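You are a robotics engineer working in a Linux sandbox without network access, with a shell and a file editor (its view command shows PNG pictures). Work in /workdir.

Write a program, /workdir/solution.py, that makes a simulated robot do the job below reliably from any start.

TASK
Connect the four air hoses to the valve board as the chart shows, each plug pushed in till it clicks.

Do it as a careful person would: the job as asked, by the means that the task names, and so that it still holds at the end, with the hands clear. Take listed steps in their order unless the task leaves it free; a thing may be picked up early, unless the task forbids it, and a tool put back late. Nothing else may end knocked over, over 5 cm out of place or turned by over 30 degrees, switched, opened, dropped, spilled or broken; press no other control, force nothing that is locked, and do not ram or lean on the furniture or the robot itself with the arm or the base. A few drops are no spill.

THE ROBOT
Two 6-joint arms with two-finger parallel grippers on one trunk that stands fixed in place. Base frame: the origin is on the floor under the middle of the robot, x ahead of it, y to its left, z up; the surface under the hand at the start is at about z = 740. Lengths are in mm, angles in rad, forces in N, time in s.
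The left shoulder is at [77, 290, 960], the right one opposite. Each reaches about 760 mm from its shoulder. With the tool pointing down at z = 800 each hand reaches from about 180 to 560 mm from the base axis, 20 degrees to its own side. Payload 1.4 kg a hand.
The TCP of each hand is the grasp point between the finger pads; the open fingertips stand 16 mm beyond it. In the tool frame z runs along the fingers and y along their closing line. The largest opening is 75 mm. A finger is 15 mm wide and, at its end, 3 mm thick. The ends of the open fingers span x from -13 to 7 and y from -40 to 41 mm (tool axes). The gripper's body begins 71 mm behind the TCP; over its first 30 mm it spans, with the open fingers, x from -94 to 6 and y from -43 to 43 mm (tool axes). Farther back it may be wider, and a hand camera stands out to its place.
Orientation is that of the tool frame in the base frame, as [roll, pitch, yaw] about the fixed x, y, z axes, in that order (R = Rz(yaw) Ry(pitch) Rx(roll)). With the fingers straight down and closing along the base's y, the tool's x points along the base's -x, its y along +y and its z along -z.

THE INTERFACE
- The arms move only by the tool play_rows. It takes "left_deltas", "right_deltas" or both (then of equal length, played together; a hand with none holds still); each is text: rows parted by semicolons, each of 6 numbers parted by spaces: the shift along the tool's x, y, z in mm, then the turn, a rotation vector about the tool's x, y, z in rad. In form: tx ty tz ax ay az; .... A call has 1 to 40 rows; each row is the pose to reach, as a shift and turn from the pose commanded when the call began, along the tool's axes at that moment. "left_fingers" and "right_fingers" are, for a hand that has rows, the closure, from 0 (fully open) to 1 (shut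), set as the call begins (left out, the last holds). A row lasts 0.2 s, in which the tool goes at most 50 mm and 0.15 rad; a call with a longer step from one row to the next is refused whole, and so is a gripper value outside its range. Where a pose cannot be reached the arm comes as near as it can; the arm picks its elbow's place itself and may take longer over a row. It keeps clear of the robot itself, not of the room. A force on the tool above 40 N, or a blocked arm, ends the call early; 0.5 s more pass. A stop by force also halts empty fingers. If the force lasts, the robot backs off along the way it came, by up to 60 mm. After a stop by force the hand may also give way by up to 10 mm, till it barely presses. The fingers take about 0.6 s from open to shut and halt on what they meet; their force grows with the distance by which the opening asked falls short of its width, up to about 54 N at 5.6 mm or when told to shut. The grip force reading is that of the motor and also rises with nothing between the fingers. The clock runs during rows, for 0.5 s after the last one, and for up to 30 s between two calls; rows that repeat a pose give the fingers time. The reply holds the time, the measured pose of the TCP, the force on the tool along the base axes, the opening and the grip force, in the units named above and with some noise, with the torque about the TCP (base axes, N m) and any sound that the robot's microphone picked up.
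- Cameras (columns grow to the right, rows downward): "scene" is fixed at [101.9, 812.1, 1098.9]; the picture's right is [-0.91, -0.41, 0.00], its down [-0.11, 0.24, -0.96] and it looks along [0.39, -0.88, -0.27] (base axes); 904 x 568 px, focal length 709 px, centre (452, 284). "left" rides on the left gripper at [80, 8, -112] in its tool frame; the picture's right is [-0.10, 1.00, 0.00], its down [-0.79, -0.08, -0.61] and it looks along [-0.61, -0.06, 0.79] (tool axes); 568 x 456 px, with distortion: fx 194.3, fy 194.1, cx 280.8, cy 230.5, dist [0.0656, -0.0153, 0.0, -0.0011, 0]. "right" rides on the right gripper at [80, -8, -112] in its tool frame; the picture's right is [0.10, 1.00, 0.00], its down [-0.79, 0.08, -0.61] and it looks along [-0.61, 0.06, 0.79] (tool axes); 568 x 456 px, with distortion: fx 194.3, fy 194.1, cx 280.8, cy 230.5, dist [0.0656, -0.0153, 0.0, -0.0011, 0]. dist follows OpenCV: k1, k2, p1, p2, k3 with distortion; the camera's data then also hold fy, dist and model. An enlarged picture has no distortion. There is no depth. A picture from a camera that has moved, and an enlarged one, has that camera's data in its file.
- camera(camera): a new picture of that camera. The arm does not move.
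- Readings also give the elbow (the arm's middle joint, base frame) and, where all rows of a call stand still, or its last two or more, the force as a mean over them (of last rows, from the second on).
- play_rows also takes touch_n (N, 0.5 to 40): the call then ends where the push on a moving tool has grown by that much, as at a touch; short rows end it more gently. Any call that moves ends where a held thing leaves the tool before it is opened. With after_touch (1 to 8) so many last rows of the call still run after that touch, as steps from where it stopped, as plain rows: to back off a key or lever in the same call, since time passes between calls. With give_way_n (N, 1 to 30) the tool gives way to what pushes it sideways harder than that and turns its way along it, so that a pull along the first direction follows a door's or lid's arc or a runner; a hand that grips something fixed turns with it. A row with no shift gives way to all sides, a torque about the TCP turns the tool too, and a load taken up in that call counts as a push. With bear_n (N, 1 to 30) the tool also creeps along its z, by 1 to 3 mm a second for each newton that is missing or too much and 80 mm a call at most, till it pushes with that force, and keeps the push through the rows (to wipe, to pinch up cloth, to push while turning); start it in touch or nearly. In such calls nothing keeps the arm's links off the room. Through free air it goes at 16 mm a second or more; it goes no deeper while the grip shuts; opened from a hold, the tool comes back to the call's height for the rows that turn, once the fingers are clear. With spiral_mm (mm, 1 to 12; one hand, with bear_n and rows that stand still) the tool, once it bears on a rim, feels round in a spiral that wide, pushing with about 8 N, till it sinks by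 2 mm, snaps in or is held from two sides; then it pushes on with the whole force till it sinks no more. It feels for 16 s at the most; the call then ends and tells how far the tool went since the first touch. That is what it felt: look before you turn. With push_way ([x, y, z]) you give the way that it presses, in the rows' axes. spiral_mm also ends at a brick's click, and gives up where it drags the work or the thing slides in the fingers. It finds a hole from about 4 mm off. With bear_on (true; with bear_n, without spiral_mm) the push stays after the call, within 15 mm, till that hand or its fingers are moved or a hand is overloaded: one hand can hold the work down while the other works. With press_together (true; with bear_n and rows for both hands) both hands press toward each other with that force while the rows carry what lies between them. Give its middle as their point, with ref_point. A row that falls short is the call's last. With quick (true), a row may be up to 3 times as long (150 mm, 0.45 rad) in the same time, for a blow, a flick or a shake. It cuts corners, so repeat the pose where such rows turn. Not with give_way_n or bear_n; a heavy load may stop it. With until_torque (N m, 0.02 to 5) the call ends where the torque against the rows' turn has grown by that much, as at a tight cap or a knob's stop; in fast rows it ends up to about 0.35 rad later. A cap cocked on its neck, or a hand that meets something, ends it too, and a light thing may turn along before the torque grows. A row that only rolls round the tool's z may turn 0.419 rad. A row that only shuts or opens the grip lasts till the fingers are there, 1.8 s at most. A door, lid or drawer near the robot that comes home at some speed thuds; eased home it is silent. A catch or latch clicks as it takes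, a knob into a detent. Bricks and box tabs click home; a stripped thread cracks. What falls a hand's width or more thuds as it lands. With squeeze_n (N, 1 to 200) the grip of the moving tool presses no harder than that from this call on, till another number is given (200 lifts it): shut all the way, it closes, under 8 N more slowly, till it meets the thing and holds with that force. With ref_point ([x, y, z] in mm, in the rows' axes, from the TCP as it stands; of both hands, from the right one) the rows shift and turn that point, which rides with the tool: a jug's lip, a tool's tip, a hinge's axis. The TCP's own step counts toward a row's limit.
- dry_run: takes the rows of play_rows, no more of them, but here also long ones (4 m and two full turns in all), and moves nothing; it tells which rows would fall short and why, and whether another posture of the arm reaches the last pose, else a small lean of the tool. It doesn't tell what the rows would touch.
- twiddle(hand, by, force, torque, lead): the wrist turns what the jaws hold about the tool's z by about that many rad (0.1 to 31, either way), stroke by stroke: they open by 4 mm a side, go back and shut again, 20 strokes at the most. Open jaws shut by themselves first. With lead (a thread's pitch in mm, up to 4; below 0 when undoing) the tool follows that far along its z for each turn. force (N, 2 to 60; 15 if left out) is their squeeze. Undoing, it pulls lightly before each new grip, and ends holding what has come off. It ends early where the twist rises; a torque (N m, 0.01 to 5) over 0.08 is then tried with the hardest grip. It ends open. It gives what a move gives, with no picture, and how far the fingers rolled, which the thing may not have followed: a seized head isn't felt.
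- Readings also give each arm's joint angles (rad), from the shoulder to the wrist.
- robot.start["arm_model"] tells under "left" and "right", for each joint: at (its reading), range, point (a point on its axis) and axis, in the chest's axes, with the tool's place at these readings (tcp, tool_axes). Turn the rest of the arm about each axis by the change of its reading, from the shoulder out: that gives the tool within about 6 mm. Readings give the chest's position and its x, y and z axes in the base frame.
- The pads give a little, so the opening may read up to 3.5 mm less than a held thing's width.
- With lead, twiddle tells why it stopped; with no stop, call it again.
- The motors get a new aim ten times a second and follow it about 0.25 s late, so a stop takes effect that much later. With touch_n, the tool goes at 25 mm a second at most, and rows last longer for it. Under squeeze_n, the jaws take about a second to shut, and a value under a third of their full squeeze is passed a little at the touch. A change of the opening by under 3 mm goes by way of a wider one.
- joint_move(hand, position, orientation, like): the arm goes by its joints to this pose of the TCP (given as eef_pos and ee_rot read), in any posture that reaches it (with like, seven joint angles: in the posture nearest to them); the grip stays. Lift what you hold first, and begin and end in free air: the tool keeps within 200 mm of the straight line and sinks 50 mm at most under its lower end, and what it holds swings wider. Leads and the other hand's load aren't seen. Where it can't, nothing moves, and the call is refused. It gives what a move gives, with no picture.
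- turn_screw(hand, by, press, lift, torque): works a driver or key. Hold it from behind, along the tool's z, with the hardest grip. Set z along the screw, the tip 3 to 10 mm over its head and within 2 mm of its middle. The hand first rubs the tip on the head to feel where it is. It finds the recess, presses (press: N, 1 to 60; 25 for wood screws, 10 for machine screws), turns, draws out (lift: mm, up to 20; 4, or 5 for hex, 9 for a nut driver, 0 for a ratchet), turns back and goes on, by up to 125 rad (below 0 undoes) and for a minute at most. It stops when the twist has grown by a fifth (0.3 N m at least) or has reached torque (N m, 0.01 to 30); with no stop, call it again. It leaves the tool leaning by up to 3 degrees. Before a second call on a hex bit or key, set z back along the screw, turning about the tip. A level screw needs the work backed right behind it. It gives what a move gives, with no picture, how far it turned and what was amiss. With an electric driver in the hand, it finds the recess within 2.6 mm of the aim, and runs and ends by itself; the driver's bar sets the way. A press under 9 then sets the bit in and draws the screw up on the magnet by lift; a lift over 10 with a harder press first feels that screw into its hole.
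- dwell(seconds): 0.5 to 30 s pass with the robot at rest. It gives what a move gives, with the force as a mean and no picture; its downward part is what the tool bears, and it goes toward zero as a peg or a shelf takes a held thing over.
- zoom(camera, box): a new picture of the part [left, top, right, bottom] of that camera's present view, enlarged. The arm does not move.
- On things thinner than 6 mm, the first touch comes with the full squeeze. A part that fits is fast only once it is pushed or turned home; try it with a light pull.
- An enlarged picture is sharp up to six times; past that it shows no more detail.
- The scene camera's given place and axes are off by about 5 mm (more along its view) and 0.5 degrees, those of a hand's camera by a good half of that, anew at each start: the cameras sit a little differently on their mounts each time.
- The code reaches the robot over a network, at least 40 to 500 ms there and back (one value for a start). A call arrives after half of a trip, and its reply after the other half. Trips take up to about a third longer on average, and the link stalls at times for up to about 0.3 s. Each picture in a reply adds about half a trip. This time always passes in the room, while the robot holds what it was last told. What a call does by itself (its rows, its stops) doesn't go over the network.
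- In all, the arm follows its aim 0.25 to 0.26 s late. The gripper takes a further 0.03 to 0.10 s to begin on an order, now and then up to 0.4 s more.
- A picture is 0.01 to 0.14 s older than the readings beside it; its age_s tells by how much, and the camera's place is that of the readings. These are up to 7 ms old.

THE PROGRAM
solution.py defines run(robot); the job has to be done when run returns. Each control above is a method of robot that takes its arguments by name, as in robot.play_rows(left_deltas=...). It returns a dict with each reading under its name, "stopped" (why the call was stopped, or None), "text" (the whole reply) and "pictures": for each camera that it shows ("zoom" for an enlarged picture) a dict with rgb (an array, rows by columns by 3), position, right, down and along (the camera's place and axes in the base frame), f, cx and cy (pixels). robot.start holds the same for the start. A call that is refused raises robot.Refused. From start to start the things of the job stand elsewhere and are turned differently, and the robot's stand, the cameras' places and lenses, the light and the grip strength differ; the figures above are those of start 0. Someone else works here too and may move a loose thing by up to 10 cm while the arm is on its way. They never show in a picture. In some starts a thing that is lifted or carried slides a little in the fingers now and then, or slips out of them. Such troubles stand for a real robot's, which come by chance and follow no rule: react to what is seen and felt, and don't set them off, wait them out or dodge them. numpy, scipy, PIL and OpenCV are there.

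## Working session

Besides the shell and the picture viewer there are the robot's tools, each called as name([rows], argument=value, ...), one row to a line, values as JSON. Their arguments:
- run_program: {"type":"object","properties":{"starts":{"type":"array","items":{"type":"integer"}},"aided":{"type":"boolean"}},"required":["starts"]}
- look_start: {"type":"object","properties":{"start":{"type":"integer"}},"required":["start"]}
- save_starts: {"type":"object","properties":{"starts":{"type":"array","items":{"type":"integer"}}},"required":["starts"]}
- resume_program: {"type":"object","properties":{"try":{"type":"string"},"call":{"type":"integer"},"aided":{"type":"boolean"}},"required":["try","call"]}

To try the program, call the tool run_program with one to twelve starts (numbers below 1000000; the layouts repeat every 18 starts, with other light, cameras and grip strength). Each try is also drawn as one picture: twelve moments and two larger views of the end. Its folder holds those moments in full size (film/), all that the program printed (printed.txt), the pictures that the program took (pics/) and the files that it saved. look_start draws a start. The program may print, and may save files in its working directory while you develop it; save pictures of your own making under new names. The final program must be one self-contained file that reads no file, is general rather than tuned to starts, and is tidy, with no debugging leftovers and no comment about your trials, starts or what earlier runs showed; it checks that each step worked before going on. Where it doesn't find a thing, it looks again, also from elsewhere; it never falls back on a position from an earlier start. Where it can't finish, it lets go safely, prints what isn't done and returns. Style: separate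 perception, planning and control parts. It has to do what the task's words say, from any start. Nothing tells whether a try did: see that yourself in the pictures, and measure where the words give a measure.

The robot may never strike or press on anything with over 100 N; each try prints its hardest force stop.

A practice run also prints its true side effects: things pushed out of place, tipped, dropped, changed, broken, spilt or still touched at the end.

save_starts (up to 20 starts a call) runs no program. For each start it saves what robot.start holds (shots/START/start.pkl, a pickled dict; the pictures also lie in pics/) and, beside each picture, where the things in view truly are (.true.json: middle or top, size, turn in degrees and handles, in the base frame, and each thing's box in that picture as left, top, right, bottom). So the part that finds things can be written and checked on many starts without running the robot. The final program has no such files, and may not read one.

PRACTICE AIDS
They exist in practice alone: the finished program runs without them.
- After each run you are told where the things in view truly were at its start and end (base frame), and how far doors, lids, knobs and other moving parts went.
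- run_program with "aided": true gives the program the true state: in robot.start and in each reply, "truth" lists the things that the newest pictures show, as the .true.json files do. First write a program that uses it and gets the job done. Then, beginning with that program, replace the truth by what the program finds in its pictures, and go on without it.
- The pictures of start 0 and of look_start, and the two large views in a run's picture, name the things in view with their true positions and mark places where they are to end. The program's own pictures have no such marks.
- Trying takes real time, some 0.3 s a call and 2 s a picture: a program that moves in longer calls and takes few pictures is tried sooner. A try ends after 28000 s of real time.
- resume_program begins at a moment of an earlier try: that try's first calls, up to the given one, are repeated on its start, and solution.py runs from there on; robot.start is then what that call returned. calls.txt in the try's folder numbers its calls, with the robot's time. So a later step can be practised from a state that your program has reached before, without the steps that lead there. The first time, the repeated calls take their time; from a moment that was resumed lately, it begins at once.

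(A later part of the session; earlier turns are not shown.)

```bash
cd /workdir/dev; cat d2_sense.py e_arm.py
```

```text
def find_plugs(sights, colour, seated, count):
    """The `count` surest loose plugs of a colour, from all pictures together."""
    found = []
    for sight in sights:
        for plug in lying_plugs(sight, colour):
            at_port = sight.view.on_plane(sight.view.pixels(plug.pose.p), 2, PORT_Z)
            if all(np.linalg.norm(at_port - plug_at_port(port, SEATED_DEPTH).p) > 14 for port in seated):
                found.append(plug)
    plugs = []
    for plug in sorted(found, key=lambda plug: -plug.quality):
        same = [other for other in plugs if distance(plug, other) < 14]
        if same:
            same[0].quality += plug.quality
        else:
            plugs.append(plug)
    return sorted(plugs, key=lambda plug: -plug.quality)[:count]


def silhouette(view, plug):
    """The pixels that a plug's body and collar cover, with a little room round them."""
    corners = np.concatenate([1.25 * HEXAGON + [x, 0, 0] for x in (-BODY_HALF - 2, NUT_END)] +
                             [0.7 * HEXAGON + [COLLAR_END - 2, 0, 0]])
    pixels = np.clip(view.pixels(plug(corners)), -5000, 5000).astype(np.int32)
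    return cv2.fillConvexPoly(np.zeros(view.rgb.shape[:2], np.uint8), cv2.convexHull(pixels), 1) > 0


def hose_bits_at(sights, points, but=None, least=1):
    """The hose colours at points in space, on which all pictures that show a point agree; `but` is left out."""
    agreed, seen = np.full(points.shape[:-1], sum(BIT.values()), np.uint8), 0
    for sight in sights:
        pixels = sight.view.pixels(points)
        shown = sight.view.shows(pixels)
        columns, rows = np.moveaxis(np.rint(pixels * shown[..., None]).astype(int), -1, 0)
        hidden = sight.colours.black | silhouette(sight.view, but.pose) if isinstance(but, Plug) else sight.colours.black
        shown &= ~hidden[rows, columns]
        agreed[shown] &= sight.hose_bits[rows, columns][shown]
        seen = seen + shown
    return agreed * (seen >= least)


def find_stretches(sights, colours, low, high):
    """Pieces of hose that lie on the table between the corners `low` and `high`, one every 8 mm or so."""
    grid = table_grid(low, high, 1.0, HOSE_RADIUS)
    bits = hose_bits_at(sights, grid, least=min(len(sights), 2))
    x, y = np.mgrid[-11:12, -11:12].astype(np.float32)
    window = np.float32(np.hypot(x, y) <= 11)
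    stretches = []
    for colour in colours:
        mask = np.float32(bits & BIT[colour] > 0)
        area, *moments = (cv2.filter2D(mask, -1, window * weight) for weight in (1, x, y, x * x, x * y, y * y))
        mx, my, xx, xy, yy = np.array(moments) / np.maximum(area, 1)
        mean, half = (xx + yy) / 2, np.hypot((xx - yy) / 2, xy)
        ridge = (mask > 0) & (area > 60) & (np.hypot(mx, my) < 0.9) & (mean + half > 30) & (mean - half < 8.5)
        taken = np.zeros(mask.shape, np.uint8)
        for cell in zip(*np.nonzero(ridge)):
            if not taken[cell]:
                cv2.circle(taken, (int(cell[1]), int(cell[0])), 7, 1, -1)
                heading = 0.5 * np.arctan2(2 * xy[cell], xx[cell] - yy[cell])
                stretches.append(Stretch(colour, flat_pose(*(grid[cell] + [mx[cell], my[cell], 0]), heading)))
    return stretches


@dataclass
class Table:
    """What a round of pictures shows of the table."""
    sights: list
    plugs: list = field(default_factory=list)
    stretches: list = field(default_factory=list)

    def cluttered(self, points, but):
        """Which points lie in something coloured other than the part `but`."""
        bits = hose_bits_at(self.sights, points, but)
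        return (bits if isinstance(but, Plug) else bits & (sum(BIT.values()) - BIT[but.colour])) > 0

    def neighbours(self, part):
        """The plugs and the other colours' stretches that lie near a part."""
        others = [plug for plug in self.plugs if plug.colour != part.colour or distance(plug, part) > 14]
        others += [stretch for stretch in self.stretches if stretch.colour != part.colour]
        return [other for other in others if distance(other, part) < 55]


def empty_ports(sights):
    """The ports whose golden ring some picture shows whole."""
    return {mark.port for sight in sights for mark, _ in match_marks(
        sight.view, {True: goldness(sight.view.rgb)}, [mark for mark in MARKS if mark.ring], 5.5, 0.85)}


def locate_port(view, port):
    """Where the picture shows a port's mouth, from the edge of its golden ring; None if too little of it shows."""
    gold, blue = goldness(view.rgb), view.rgb[..., 2].astype(np.float32)
    angles = np.radians(np.arange(-20, 201, 4))
    spokes = np.stack([np.zeros_like(angles), np.cos(angles), np.sin(angles)], 1)
    middle, rows = port_point(port), np.arange(len(angles))
    for reach in (5.0, 2.5, 1.0):
        radii = RING_RADII[1] + np.arange(-reach - 1, reach + 1.01, 0.1)
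        pixels = view.pixels(middle + spokes[:, None] * radii[:, None])
        golds, blues = (ndimage.gaussian_filter1d(sample(layer, pixels), 2, axis=1) for layer in (gold, blue))
        rim = (golds[:, :-20] > 0.12) & (golds[:, 20:] < 0.5 * golds[:, :-20]) & (blues[:, 20:] > 1.5 * blues[:, :-20])
        drop = np.where(rim, golds[:, 8:-12] - golds[:, 12:-8], 0)[:, ::-1]
        strong = (drop >= ndimage.maximum_filter1d(drop, 15, axis=1)) & (drop > 0.5 * drop.max(1, keepdims=True))
        good = strong.any(1) & view.shows(pixels).all(1)
        if good.sum() < 14:
            return None
        edge = (middle + spokes * radii[10:-10][::-1][strong.argmax(1), None])[good]
        shift, _, errors = fit(lambda s: (np.linalg.norm(edge - middle - [0, *s], axis=1) - RING_RADII[1]) / 0.15,
                               np.zeros(2), np.zeros(2), prior([4.0, 4.0]), POSE_STEPS[:2], 2 * reach)
        middle = middle + [0, *shift]
    return middle if (np.abs(errors) < 2).sum() >= 14 else None


# ======================================================================================================
# Perception: the chart
# ======================================================================================================
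def chart_dots(view, colours):
    """The chart's black dots as (pixel, colour of the line that hangs from it), in the upright picture."""
    light = colours.light[::-1, ::-1]
    masks = np.array([colours.mask[colour][::-1, ::-1] for colour in COLOURS])
    dark = (light < 0.5 * cv2.morphologyEx(light, cv2.MORPH_CLOSE, np.ones((31, 31), np.uint8))) & ~masks.any(0)
    depth = cv2.distanceTransform(dark.astype(np.uint8), cv2.DIST_L2, 5)
    blobs, count = ndimage.label((depth > 2.7) & (depth >= 0.8 * ndimage.maximum_filter(depth, 9)))
    dots = []
    for blob, box in enumerate(ndimage.find_objects(blobs), 1):
        rows, columns = np.nonzero(blobs[box] == blob)
        row, column = int(box[0].start + rows.mean()), int(box[1].start + columns.mean())
        radius = depth[box].max()
        below = masks[:, row + int(1.3 * radius):row + int(4 * radius), max(column - int(radius), 0):column + int(radius) + 1]
        if np.ptp(rows) < 2 * radius and np.ptp(columns) < 2 * radius and below.size:
            lengths = below.any(2).mean(1)
            if lengths.max() > 0.6:
                dots.append((np.array([column, row]), COLOURS[lengths.argmax()]))
    return dots


def read_chart(view, colours):
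    """The hose colour for each port, from the chart's row of dots, which runs as the ports do; None if unclear."""
    dots = sorted(chart_dots(view, colours), key=lambda dot: dot[0][0])
    for (first, _), (last, _) in itertools.combinations(dots, 2):
        if last[0] - first[0] < 100:
            continue
        across = unit((last - first)[::-1] * [1.0, -1.0])
        row = [colour for pixel, colour in dots if abs((pixel - first) @ across) < 4]
        if sorted(row) == sorted(COLOURS * 2):
            return row
    return None


# ======================================================================================================
# The arm's model
# ======================================================================================================
JOINTS = [0, 1, 3, 4, 5, 6]
ELBOW, WRIST_YAW = 2, 4
STIFFNESS = np.array([80.0, 80.0, 80.0, 10.0, 10.0, 10.0]) * 1000
FRICTION = np.array([7.8, 7.0, 16.0, 14.0, 12.0, 11.5]) / 1000
FRICTION_UNDER_LOAD = np.array([0, 1.8, 0, 0, 0, 0]) / 1000
FRICTION_BIAS = np.array([-0.5, -2.5, -3.5, 0, 0, 0]) / 1000
LEVER = np.array([1, 1, 1, 200, 200, 200.0])


def read_pose(readings, hand):
    return Pose(np.array(readings[hand + "_eef_pos"], float),
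                Rotation.from_euler("xyz", readings[hand + "_ee_rot"]).as_matrix())


def frame(position, axes):
    return Pose(np.array(position, float), Rotation.from_matrix(np.array(axes, float).T).as_matrix())


def camera_pose(picture):
    return frame(picture["position"], [picture["right"], picture["down"], picture["along"]])


class Chain:
    """One arm's joints as the robot describes them, in the base frame."""

    def __init__(self, start, hand):
        model, chest = start["arm_model"][hand], frame(start["chest position"], start["chest axes"])
        self.zero, self.limits = np.array(model["at"])[JOINTS], np.array(model["range"])[JOINTS]
        self.points = chest(np.array(model["point"])[JOINTS])
        self.axes = np.array([unit(chest.R @ axis) for axis in np.array(model["axis"])[JOINTS]])
        self.skews = np.cross(np.eye(3), self.axes[:, None])
        self.tool_at_zero = chest @ frame(model["tcp"], model["tool_axes"])

    def links(self, q):
        """The tool's pose, and each joint's axis and a point on it; q may hold many postures."""
        angles = (q - self.zero)[..., None, None]
        turns = np.eye(3) + np.sin(angles) * self.skews + (1 - np.cos(angles)) * (self.skews @ self.skews)
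        shifts = self.points - apply(turns, self.points)
        poses = list(itertools.accumulate((Pose(shifts[..., i, :], turns[..., i, :, :]) for i in range(6)),
                                          Pose.__matmul__))
        R, p = np.stack([pose.R for pose in poses], -3), np.stack([pose.p for pose in poses], -2)
        return poses[-1] @ self.tool_at_zero, apply(R, self.axes), apply(R, self.points) + p

    def tool(self, q):
        return self.links(q)[0]

    def jacobian(self, q, point=(0, 0, 0)):
        tool, axes, points = self.links(q)
        return np.vstack([np.cross(axes, tool(point) - points).T, axes.T])

    def gravity(self, q):
        """The weight's torque at each joint in N m, from rough masses of the links."""
        tool, axes, points = self.links(q)
        centres = np.stack([points[..., 0, :], points[..., 1:3, :].mean(-2), points[..., 2:4, :].mean(-2),
                            points[..., 4, :], points[..., 5, :], tool([-35.0, 0, -95])], -2)
        carried = np.triu(np.ones((6, 6))) * [0, 1.4, 1.0, 0.45, 0.4, 0.7]
        moments = carried @ centres - carried.sum(1, keepdims=True) * points
        return (axes * np.cross(moments, [0, 0, -9.81e-3])).sum(-1)

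    def solve(self, pose, q, low=-np.inf, high=np.inf):
        """The posture near q and within the bounds that comes nearest to `pose`, and by how many mm it misses."""
        q = np.broadcast_to(q, pose.p.shape[:-1] + (6,))
        for _ in range(25):
            tool, axes, points = self.links(q)
            miss = tool.step_to(pose) * LEVER
            slopes = np.concatenate([np.cross(axes, tool.p[..., None, :] - points), axes], -1) * LEVER
            normal = slopes @ np.swapaxes(slopes, -1, -2) + 30 * np.eye(6)
            change = np.linalg.solve(normal, apply(slopes, miss)[..., None])[..., 0]
            change *= np.minimum(1, 0.5 / (np.abs(change).max(-1, keepdims=True) + 1e-9))
            before, q = q, np.clip(q + change, low, high)
            if np.abs(q - before).max() < 1e-4:
                break
        return q, np.linalg.norm(miss, axis=-1)

    def friction(self, q):
        """By how much each joint stays behind its aim after moving down, and after moving up."""
        band = FRICTION + FRICTION_UNDER_LOAD * np.abs(self.gravity(q))
        return np.array([-band, band]) + FRICTION_BIAS


class Calibration:
    """Where the tool and its camera truly are in the board's frame at given joint readings.

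    It is learnt from pictures of the board: the joints' offsets, their sag and backlash under the arm's weight,
    the camera's seat and the board's place.
    """
    OFFSET, SAG, LASH, SEAT, BOARD = (slice(i, i + 6) for i in range(0, 30, 6))
    MEAN = np.r_[np.zeros(24), 475.0, 0.0, TABLE_Z, np.zeros(3)]
    SIGMA = np.r_[0.015, 0.015, 0.015, 0.05, 0.05, 0.05, 1e-4, 0.002, 0.002, 0.01, 0.01, 0.01, 1e-4, 1e-3, 1e-3,
                  0.004, 0.004, 0.004, 2.5, 2.5, 4.0, 0.006, 0.006, 0.006, 100, 100, 6, 0.01, 0.01, 0.3]
    SCATTER = np.array([0.35, 0.35, 0.35, 0.002, 0.002, 0.002])

    def __init__(self, chain, mount):
        self.chain, self.mount = chain, mount
        self.values = self.MEAN.copy()
        self.sightings = []

    def joints(self, q, values, torque=None):
        torque = self.chain.gravity(q) if torque is None else torque
        return q + values[self.OFFSET] + values[self.SAG] * torque + values[self.LASH] * np.tanh(torque / 0.1)

    def board(self, values=None):
        place = (self.values if values is None else values)[self.BOARD]
        return Pose(place[:3], turn(place[3:]))

    def seat(self, values=None):
        error = (self.values if values is None else values)[self.SEAT]
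        return self.mount @ Pose(error[:3], turn(error[3:]))

    def tool(self, q):
        return self.board().inverse() @ self.chain.tool(self.joints(q, self.values))

    def camera(self, q):
        return self.tool(q) @ self.seat()

    def solve(self, pose, q, margin=0.035):
        """The joint readings near q that bring the tool nearest to `pose`, and by how many mm it misses."""
        low, high = self.chain.limits.T + [[margin], [-margin]]
        for _ in range(2):
            error = self.joints(q, self.values) - q
            true, miss = self.chain.solve(self.board() @ pose, q + error, low + error, high + error)
            q = true - error
        return q, miss

    def learn(self, q, fix):
        spread = np.linalg.inv(fix.information + prior([300.0] * 3, [1.0] * 3)) + np.diag(self.SCATTER ** 2)
        self.sightings.append((q, fix.view.camera.p, fix.view.camera.R, np.linalg.cholesky(np.linalg.inv(spread)).T))
        q, p, R, weights = (np.array(column) for column in zip(*self.sightings))
        torque = self.chain.gravity(q)

        def residuals(values):
            cameras = self.board(values).inverse() @ self.chain.tool(self.joints(q, values, torque)) @ self.seat(values)
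            return apply(weights, Pose(p, R).step_to(cameras)).ravel()

        for scale in ((1e3, 3.0) if len(q) < 6 else (3.0,)):
            self.values = fit(residuals, self.values, self.MEAN, prior(self.SIGMA), self.SIGMA * 2e-3, scale, 6)[0]
```

```bash
cd /workdir/dev; cat g_plan.py h_arm.py
```

```text
# ======================================================================================================
# Planning
# ======================================================================================================
@dataclass
class Grip:
    """A way to take a lying plug: the tool's pose in the plug's level frame, and the way in."""
    lean: float
    roll: float
    skew: float
    gap: float
    tool: Pose
    up: np.ndarray
    cost: float

    @property
    def turned_back(self):
        return abs(self.skew) > np.pi / 2


def make_grip(lean, roll, skew):
    """Angles in degrees: fingers leaning along the plug, tipped to its side, and askew to it (shutting turns it)."""
    askew = abs((skew + 90) % 180 - 90)
    cost = ((lean - 37) / 10) ** 2 * (abs(skew) < 90) + (roll / 15) ** 2 + (askew / 17) ** 2
    lean, roll, skew, askew = np.radians([lean, roll, skew, askew])
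    gap = 2 * HEX_CORNER / np.cos(askew) + 19 * np.tan(askew) + 9.5
    depth = (HEX_FLAT - (gap / 2 + 1) * abs(np.sin(roll))) / np.cos(roll)
    tipped = Pose(np.zeros(3), turn([0, 0, skew]) @ turn([roll, 0, 0]))
    upright = tool_pose([-2.5, 0, -depth], 0, lean)
    return Grip(lean, roll, skew, gap, tipped @ upright.moved(-upright.R @ FINGER_TIP), tipped.R[:, 2], cost)


LEANS = (36, 30, 42)
PLUGGING_GRIPS = [make_grip(*angles) for angles in
                  itertools.product(LEANS, (0, 8, -8, 16, -16), (0, 8, -8, 16, -16, 24, -24))]
LAYING_GRIPS = [make_grip(*angles) for angles in
                itertools.product((0, 15, 28), (0, 10, -10, 18, -18), (0, 15, -15, 180, 165, -165))]
HOVER = 70.0
WAITING_Y, FREE_Y = 318.0, -42.0  # where a waiting hose's left plug is laid, and the least y for its right one
OUT_OF_TURN = 14.0


def laying_grips(turned_back):
    return [grip for grip in LAYING_GRIPS if grip.turned_back == turned_back]


def hand_points(gap):
    """Points on the outside of the fingers, the gripper's body and the camera, in the tool's frame."""
    z = np.linspace(FINGER_DEPTHS[0], FINGER_DEPTHS[-1], 12)
    front, thickness = (np.interp(z, FINGER_DEPTHS, sizes) for sizes in (FINGER_FRONTS, FINGER_THICKNESS))
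    fingers = [np.c_[FINGER_TIP[0] + (front - FINGER_TIP[0]) * share, side * (gap / 2 + 2 + (thickness - 2) * width), z]
               for share, width in ((0, 1), (0.5, 0.7), (1, 0)) for side in (-1, 1)]
    body = list(itertools.product(np.linspace(-94, 6, 6), (-43, 43), (-74, -101)))
    camera = CAMERA_MIDDLE + CAMERA_HALF * np.array(list(itertools.product((-1, 0, 1), repeat=3)))
    return np.concatenate([*fingers, body, camera])


def fixtures(seated):
    """Boxes, as lowest and highest corner, round the board, what stands beside and behind it, and seated plugs."""
    boxes = [((0, -PLATE_HALF, -50), (70, PLATE_HALF, BLOCK_TOP)), ((10, -92, -50), (70, 92, 102)),
             ((PLATE_FRONT, -PLATE_HALF - 8, -50), (80, PLATE_HALF + 8, PLATE_TOP)),
             ((-190, -700, -50), (0, -298, 28)), ((-5, -700, -50), (200, -250, 55)),
             ((55, -700, -50), (300, 700, 120)), ((85, -700, -50), (300, 700, 300))]
    boxes += [((-40, PORT_Y[port] - 9, PORT_Z - 9), (0, PORT_Y[port] + 9, PORT_Z + 9)) for port in seated]
    return np.array(boxes, float)


def clearance(points, boxes):
    """The least distance from each set of points to the boxes; below zero inside one."""
    beyond = np.maximum(boxes[:, 0] - points[..., None, :], points[..., None, :] - boxes[:, 1])
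    distance = np.linalg.norm(np.maximum(beyond, 0), axis=-1) + np.minimum(beyond.max(-1), 0)
    return distance.min((-1, -2))


def finger_room(grip):
    """Points of the room that the fingers pass on their way down and in, in the plug's level frame."""
    across = np.linspace(HEX_CORNER + 2.5, grip.gap / 2 + 3, 4)
    points = np.array(list(itertools.product((-9, -4, 1, 6, 11), np.r_[across, -across], (-5, 2, 10, 20, 32))), float)
    return points @ turn([0, 0, grip.skew]).T + np.outer(points[:, 2], [*grip.up[:2], 0])


@dataclass
class Step:
    """Take a plug with an arm, and either push it into a port or lay it down at a better place."""
    arm: object
    plug: Plug
    grip: Grip
    cost: float
    port: int = None
    place: Pose = None


@dataclass
class Hose:
    """The loose plugs of one colour, from right to left."""
    colour: str
    plugs: list

    def x_at(self, y):
        """Where the straight line between the plugs runs at `y`."""
        return np.interp(y, *np.array([plug.pose.p[1::-1] for plug in self.plugs]).T)

    def touches(self, other):
        """Whether the two hoses cross or lie against each other."""
        low, high = max(hose.plugs[0].pose.p[1] for hose in (self, other)), min(
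            hose.plugs[-1].pose.p[1] for hose in (self, other))
        apart = self.x_at([low, high]) - other.x_at([low, high])
        return low < high and apart.max() > -6 and apart.min() < 6


class Planner:
    """Chooses the next step from what lies where, what each arm can reach and what has failed so far.

    A finished hose stands out from the board as a loop, under which no plug can be taken.  So the hoses are
    finished one by one, the narrow loops first and from right to left.  Those that have to wait are drawn to the
    left beforehand, which brings one plug between the two sides' loops and the other beside them.
    """

    def __init__(self, arms, chart):
        self.arms, self.chart = arms, chart
        self.seated, self.failures, self.drawn = set(), [], []
        self.middle = {arm.hand: arm.model.solve(tool_pose([-110, 40 * arm.side, 40], 0, 0.5), arm.chain.zero)[0]
                       for arm in arms}
        self.pushers = {(arm.hand, port) for arm in arms for port in range(len(PORT_Y)) if self.can_push(arm, port)}
        self.first = min(COLOURS, key=lambda colour: (np.ptp(self.ports(colour)), PORT_Y[self.ports(colour)[0]]))

    def ports(self, colour):
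        return [port for port, wanted in enumerate(self.chart) if wanted == colour]

    def open_ports(self, colour):
        return [port for port in self.ports(colour) if port not in self.seated]

    def loops(self):
        """The lowest and highest y of each finished hose."""
        return [np.sort(PORT_Y[self.ports(colour)]) for colour in COLOURS if not self.open_ports(colour)]

    # What an arm can do
    def reaches(self, arm, poses, margin=0.05):
        q, miss = arm.model.solve(poses, self.middle[arm.hand], margin)
        camera = (arm.chain.tool(q) @ Pose(CAMERA_MIDDLE, np.eye(3))).p
        return (miss < 1) & (q[..., ELBOW] > 0.5) & ((camera[..., 0] > STAND_FRONT) | (camera[..., 2] > STAND_TOP))

    def can_push(self, arm, port):
        poses = [plug_at_port(port, SEATED_DEPTH + 25) @ make_grip(lean, 0, 0).tool for lean in LEANS]
        return PORT_Y[port] * arm.side > -100 and self.reaches(arm, stack(poses)).all()

    def grip_costs(self, arm, plug, grips, table=None):
        """What speaks against each grip: awkward angles, a narrow pass by the board, and things under the fingers."""
        level = plug.pose.levelled()
        tools = level @ stack([grip.tool for grip in grips])
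        ups = np.array([grip.up for grip in grips]) @ level.R.T
        hands = np.array([tools[i](hand_points(grip.gap)) for i, grip in enumerate(grips)])
        room = np.min([clearance(hands + height * ups[:, None], fixtures(self.seated)) for height in (0, 18, 36)], 0)
        costs = np.array([grip.cost for grip in grips]) + (np.clip(8 - room, 0, None) / 4) ** 2
        usable = np.flatnonzero(room > 0)
        for height, margin in ((0, 0.05), (HOVER, 0.035)):
            if len(usable):
                usable = usable[self.reaches(arm, tools.moved(height * ups)[usable], margin)]
        if table is not None and len(usable):
            points = level(np.array([finger_room(grips[i]) for i in usable]))
            blocked = table.cluttered(points, plug).reshape(points.shape[:2])
            for other in table.plugs:
                if np.linalg.norm(other.pose.p - plug.pose.p) > 12:
                    blocked |= np.linalg.norm(points - other.pose([18, 0, 0]), axis=-1) < 11
            costs[usable] += 2.5 * np.sqrt(blocked.sum(1) / 4)
        return np.where(np.isin(np.arange(len(grips)), usable), costs, np.inf)

    def best_grip(self, arm, plug, grips, table=None):
        costs = self.grip_costs(arm, plug, grips, table)
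        for hand, colour, place, grip in self.failures:
            if (hand, colour) == (arm.hand, plug.colour) and np.linalg.norm(place - plug.pose.p) < 40:
                costs += [1.0 + (other is grip) for other in grips]
        return grips[costs.argmin()], costs.min()

    # Plugging in
    def first_end_cost(self, plug, port, hose):
        """What speaks against beginning a hose with this plug and port: mostly, where its other plug will get to."""
        if len(hose.plugs) < 2:
            return 4.0
        from_left = plug is hose.plugs[-1]
        way = hose.plugs[0 if from_left else -1].pose.p - port_point(port)
        span = np.hypot(*way[:2])
        x, y, _ = port_point(port) + way * min(HOSE_SPAN / span, 1)
        covered = any(low - 45 < y < high + 45 and x > -LOOP_REACH - 20 for low, high in self.loops())
        crossed = from_left != (port == self.ports(hose.colour)[0])
        return max(HOSE_SLACK - span, 0) / 25 + 6.0 * covered + 2.5 * crossed + 2.0 * from_left

    def plugging_steps(self, hose, table):
        ports = self.open_ports(hose.colour)
        for plug, arm in itertools.product(hose.plugs, self.arms):
            own = [port for port in ports if (arm.hand, port) in self.pushers]
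            if own:
                grip, cost = self.best_grip(arm, plug, PLUGGING_GRIPS, table)
            for port in own:
                outlook = self.first_end_cost(plug, port, hose) if len(ports) > 1 else 0.0
                yield Step(arm, plug, grip, cost + outlook, port=port)

    def way_to(self, port, plug):
        """Poses that take a lifted plug before its port, and its hose round the tips of loops that it lies under."""
        y, way = plug.p[1], [plug.moved([min(-70 - plug.p[0], 0), 0, 0])]
        anchors = [PORT_Y[other] for other in self.ports(self.chart[port]) if other in self.seated]
        passed = [loop for loop in self.loops() for anchor in anchors
                  if all((leg - y) * (leg - end) < 0 for leg in loop for end in (anchor, PORT_Y[port]))]
        if passed:
            side, legs = np.sign(y - PORT_Y[port]), np.ravel(passed)
            near, far = legs[np.argmax(legs * side)], legs[np.argmin(legs * side)]
            way += [flat_pose(-LOOP_REACH, near + 20 * side, 80, 0.55 * side),
                    flat_pose(-LOOP_REACH, far - 70 * side, 90, 0.2 * side)]
        return way + [plug_at_port(port, -45).moved([0, 0, 30])]

    # Moving a plug to a better place
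    def laying_steps(self, plug, places, drawbacks, table):
        for arm, turned_back in itertools.product(self.arms, (False, True)):
            grip, cost = self.best_grip(arm, plug, laying_grips(turned_back), table)
            if np.isfinite(cost) and len(drawbacks):
                tools = places @ make_grip(np.degrees(grip.lean), 0, 180 * turned_back).tool
                total = np.where(self.reaches(arm, tools), drawbacks, np.inf)
                yield Step(arm, plug, grip, cost + total.min(), place=places[total.argmin()])

    def handy_places(self, plug, table):
        """Places from which a plug could be taken to its port with ease, and what speaks against each."""
        ports = self.open_ports(plug.colour)
        places = stack([flat_pose(x, y, HEX_FLAT, plug.pose.heading + swing) for x, y, swing in itertools.product(
            (-80, -110, -140, -170), np.arange(-240, 281, 40), np.radians(np.arange(-75, 76, 25)))])
        plain = places @ make_grip(35, 0, 0).tool
        handy = np.any([self.reaches(arm, plain, 0.3) for arm in self.arms
                        if any((arm.hand, port) in self.pushers for port in ports)], 0)
        for port in self.seated:
            if self.chart[port] == plug.colour:
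                handy &= np.linalg.norm(places.p - port_point(port), axis=1) < HOSE_SPAN
        places = places[handy]
        around = np.array(list(itertools.product(np.arange(-14, 30, 4), np.arange(-20, 21, 4), (-5, 10))), float)
        points = np.array([places[i](around) for i in range(len(places.p))]).reshape(-1, len(around), 3)
        clutter = table.cluttered(points, plug).reshape(points.shape[:2]).sum(1) if len(points) else 0
        shift, swing = places.p - plug.pose.p, np.abs(wrap(places.heading - plug.pose.heading))
        backward = np.clip(-shift @ plug.pose.R[:, 0], 0, None)
        return places, 8.0 + np.sqrt(clutter / 4) + np.linalg.norm(shift, axis=1) / 120 + backward / 150 + 0.7 * swing

    def waiting_places(self, hose, others):
        """Places far to the left for a hose's left plug, and what speaks against each: mostly, hoses close by."""
        heads, rows = np.arange(-190.0, -59.0, 5.0), np.array([WAITING_Y - HOSE_LENGTH, 150.0, WAITING_Y])
        own = hose.x_at(rows[0])
        lines = heads[:, None] + np.outer(own - heads, [0.6, 0.25, 0.0])
        drawbacks = np.abs(heads - own) / 100
        for other in others:
            side = np.sign(own - other.x_at(rows[0]))
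            drawbacks += (np.clip(45 - side * (lines - other.x_at(rows)), 0, 60) ** 2).mean(1) / 500
        return stack([flat_pose(x, WAITING_Y, HEX_FLAT, np.pi / 2) for x in heads]), drawbacks - drawbacks.min()

    def drawing_steps(self, hoses, table):
        """Steps that draw a waiting hose to the left; they are urgent where it is in the way of the first hose."""
        first = [hose for hose in hoses if hose.colour == self.first]
        begun = any(len(self.open_ports(hose.colour)) == 1 for hose in hoses)
        for hose in hoses:
            if (hose.colour == self.first or len(hose.plugs) < 2 or hose.plugs[0].pose.p[1] > FREE_Y
                    or hose.plugs[1].pose.p[1] > WAITING_Y - 25 or self.drawn.count(hose.colour) > 2):
                continue
            places, drawbacks = self.waiting_places(hose, [other for other in hoses if other is not hose])
            delay = 8.0 if begun else 2.0 if first and not hose.touches(first[0]) else -6.0
            yield from self.laying_steps(hose.plugs[1], places, drawbacks + delay, table)

    # The choice
    def hoses(self, table):
        """The unfinished hoses in the order in which they are to be connected."""
        def turn_to_come(hose):
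            ports = self.ports(hose.colour)
            narrow = np.ptp(ports) == 1
            return len(self.open_ports(hose.colour)), not narrow, PORT_Y[ports[0]] if narrow else -hose.x_at(FREE_Y)

        plugs = sorted(table.plugs, key=lambda plug: plug.pose.p[1])
        hoses = [Hose(colour, [plug for plug in plugs if plug.colour == colour]) for colour in COLOURS]
        return sorted((hose for hose in hoses if hose.plugs), key=turn_to_come)

    def next_step(self, table):
        hoses = self.hoses(table)
        best = cheapest(self.drawing_steps(hoses, table))
        for rank, hose in enumerate(hoses):
            if best is not None and best.cost < OUT_OF_TURN * rank:
                break
            steps = list(self.plugging_steps(hose, table))
            if all(step.cost > 8.5 for step in steps):
                steps += [step for plug in hose.plugs
                          for step in self.laying_steps(plug, *self.handy_places(plug, table), table)]
            best = cheapest([best, *(replace(step, cost=step.cost + OUT_OF_TURN * rank) for step in steps)])
        return best


def cheapest(steps):
    return min((step for step in steps if step is not None and np.isfinite(step.cost)), key=lambda step: step.cost,
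               default=None)


# ======================================================================================================
# Control: one arm
# ======================================================================================================
SHAKE = np.array([1.9, -1.7, 1.5, -1.3, 1.1, -0.9, 0.7, -0.5, 0, 0])
MOST_BIAS = np.array([0.03, 0.03, 0.03, 0.1, 0.1, 0.1])


class Setback(Exception):
    """A step went wrong; the job goes on from a new look at the table."""


def require(condition, trouble):
    if not condition:
        raise Setback(trouble)


class Link:
    """The robot's controls, keeping the newest readings and counting the clicks that were heard."""

    def __init__(self, robot):
        self.robot, self.readings, self.clicks = robot, robot.start, 0

    def call(self, control, **arguments):
        try:
            reply = getattr(self.robot, control)(**arguments)
        except self.robot.Refused as refusal:
            raise Setback(f"the robot refused {control} ({refusal})") from refusal
        heard = " ".join(line for line in reply["text"].splitlines() if line.startswith("heard"))
        self.clicks += "snap" in heard or "click" in heard
        if "left_eef_pos" in reply:
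            self.readings = reply
        return reply


class Arm:
    """Moves one arm to true poses in the board's frame, making up for its soft joints and their friction."""

    def __init__(self, link, hand):
        start = link.robot.start
        self.link, self.hand, self.side = link, hand, 1 if hand == "left" else -1
        self.chain = Chain(start, hand)
        self.lens = start["pictures"][hand]
        self.model = Calibration(self.chain, read_pose(start, hand).inverse() @ camera_pose(self.lens))
        self.aim, self.aim_is_sure, self.bias, self.tint = None, False, np.zeros(6), None

    def reading(self, name):
        return self.link.readings[f"{self.hand}_{name}"]

    def posture(self, tool=None):
        """The joint readings, made finer by the tool's pose, which is given to more digits."""
        tool = tool or read_pose(self.link.readings, self.hand)
        return self.chain.solve(tool, np.array(self.reading("joint angles"))[JOINTS])[0]

    @property
    def tool(self):
        return self.model.tool(self.posture())

    @property
    def holds_plug(self):
        return 11.5 < self.reading("finger_gap") < 17.8

    def look(self, point, zoom):
        """An enlarged picture about `point`, placed by the calibration, and the posture it was taken in."""
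        size = np.array(self.lens["rgb"].shape[1::-1])
        x, y, depth = self.model.camera(self.posture()).inverse()(point)
        flat = np.array([x, y]) / max(depth, 1.0)
        radial = min(flat @ flat, 2.5)
        bulge = 1 + np.dot(self.lens["dist"][:2], [radial, radial ** 2]) if "dist" in self.lens else 1
        half = size / zoom / 2
        middle = np.clip(flat * bulge * self.lens["f"] + [self.lens["cx"], self.lens["cy"]], half, size - half)
        box = [int(round(edge)) for edge in (*(middle - half), *(middle + half))]
        picture = self.link.call("zoom", camera=self.hand, box=box)["pictures"]["zoom"]
        q = self.posture(camera_pose(picture) @ self.model.mount.inverse())
        return View(picture["rgb"], self.model.camera(q), picture["f"], np.array([picture["cx"], picture["cy"]])), q

    def sight(self, point, zoom):
        view = self.look(point, zoom)[0]
        return Sight(view, Colours(view.rgb, self.tint))

    def take_aim(self):
        """Make the motors' aim known by setting it to where the arm is."""
        aim = np.clip(self.posture(), *(self.chain.limits.T + [[0.02], [-0.02]]))
        pose = self.chain.tool(aim)
        self.aim, self.aim_is_sure = aim, False
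        with contextlib.suppress(Setback):
            self.link.call("joint_move", hand=self.hand, position=pose.p.tolist(),
                           orientation=Rotation.from_matrix(pose.R).as_euler("xyz").tolist(),
                           like=np.insert(aim, 2, 0).tolist())
            self.aim_is_sure = True

    def play(self, aims, gap=None):
        """Lead the motors through these joint aims, a row each; False if the robot ended the call early."""
        if self.aim is None:
            self.take_aim()
        path = [self.aim]
        for aim in np.clip(aims, *(self.chain.limits.T + [[0.005], [-0.005]])):
            step = self.chain.tool(path[-1]).step_to(self.chain.tool(aim))
            parts = int(max(np.linalg.norm(step[:3]) / 44, np.linalg.norm(step[3:]) / 0.135)) + 1
            path += list(np.linspace(path[-1], aim, parts + 1)[1:])
        fingers = {} if gap is None else {self.hand + "_fingers": 1 - gap / FULL_GAP}
        for first in range(1, len(path), 40):
            part = np.array(path[first:first + 40])
            rows = self.chain.tool(self.aim).inverse() @ self.chain.tool(part)
            text = "; ".join(" ".join(f"{value:.5f}" for value in row) for row in np.c_[rows.p, turn_of(rows.R)])
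            reply = self.link.call("play_rows", **{self.hand + "_deltas": text}, **fingers)
            self.aim = part[-1]
            if reply["stopped"] or "out of reach" in reply["text"]:
                self.aim = None
                return False
        return True

    def set_gap(self, gap):
        if self.aim is None:
            self.take_aim()
        return self.play([self.aim] * 6, gap)

    def leading(self, postures):
        """Aims for these postures, each leading by as much as friction holds its joint back."""
        before = self.posture()
        lag = self.chain.friction(postures[-1])
        lead = np.zeros(6) if self.aim is None else np.clip(self.aim - self.bias - before, *lag)
        aims = []
        for change, posture in zip(np.diff([before, *postures], axis=0), postures):
            lead = np.clip(lead + 14 * change, *lag)
            aims.append(posture + lead + self.bias)
        return np.array(aims)

    def move(self, *poses, step=35.0, gap=None):
        """Go along straight lines through `poses`; False if they are out of reach or the robot stopped."""
        q = self.posture()
        here, postures = self.model.tool(q), []
        for pose in poses:
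            way = here.step_to(pose)
            parts = int(max(np.linalg.norm(way[:3]), 290 * np.linalg.norm(way[3:])) / step) + 1
            for share in np.arange(1, parts + 1) / parts:
                q, miss = self.model.solve(here.changed(way * share), q)
                if miss > 30:
                    return False
                postures.append(q)
            here = pose
        return self.play(self.leading(postures + postures[-1:] * 2), gap)

    def travel(self, pose, height=115.0, **options):
        """Go to `pose` by way of a height at which the fingers pass over everything."""
        ends = [end.moved([0, 0, height - end.p[2]]) for end in (self.tool, pose) if end.p[2] < height - 5]
        return self.move(*ends, pose, **options)

    def steady(self, pose, point, within, gap=None):
        """Shake the joints free of their friction about `pose`, and make up for the load that holds them off it.

        That goes on till `point` of the tool is no farther off than `within`, or three times.
        """
        q = self.model.solve(pose, self.posture())[0]
        low, high = self.chain.friction(q)
        for _ in range(3):
            if not self.play(q + self.bias + (low + high) / 2 + np.outer(SHAKE, (high - low) / 2), gap):
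                return False
            self.bias = np.clip(self.bias + 0.9 * (q - self.posture()), -MOST_BIAS, MOST_BIAS)
            if np.linalg.norm(pose(point) - self.tool(point)) < within:
                break
        return True

    def relax(self):
        """Stop pushing or pulling at whatever the fingers hold."""
        self.bias = np.zeros(6)
        self.play([self.posture()])

    def push_lead(self, q, point):
        """By how much the aims have to lead for a point of the tool to push towards the board with one newton."""
        return self.chain.jacobian(q, point)[:3].T @ self.model.board().R[:, 0] / STIFFNESS

    def press(self, pose, point, forces):
        """Hold `pose` while a point of the tool pushes towards the board with one force after the other."""
        q = self.model.solve(pose, self.posture())[0]
        return self.play(q + self.bias + np.outer(forces, self.push_lead(q, point)))

    def rub(self, poses, point, force, sway):
        """Go through `poses`, pushing towards the board and swaying the wrist from side to side."""
        postures = self.model.solve(stack(poses), self.posture())[0]
        forces = force * np.minimum(np.arange(1, len(poses) + 1) / 2, 1)
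        aims = self.leading(postures) + np.outer(forces, self.push_lead(postures[0], point))
        aims[:, WRIST_YAW] += sway * np.resize([0, 1, 0, -1], len(poses))
        return self.play(aims)
```

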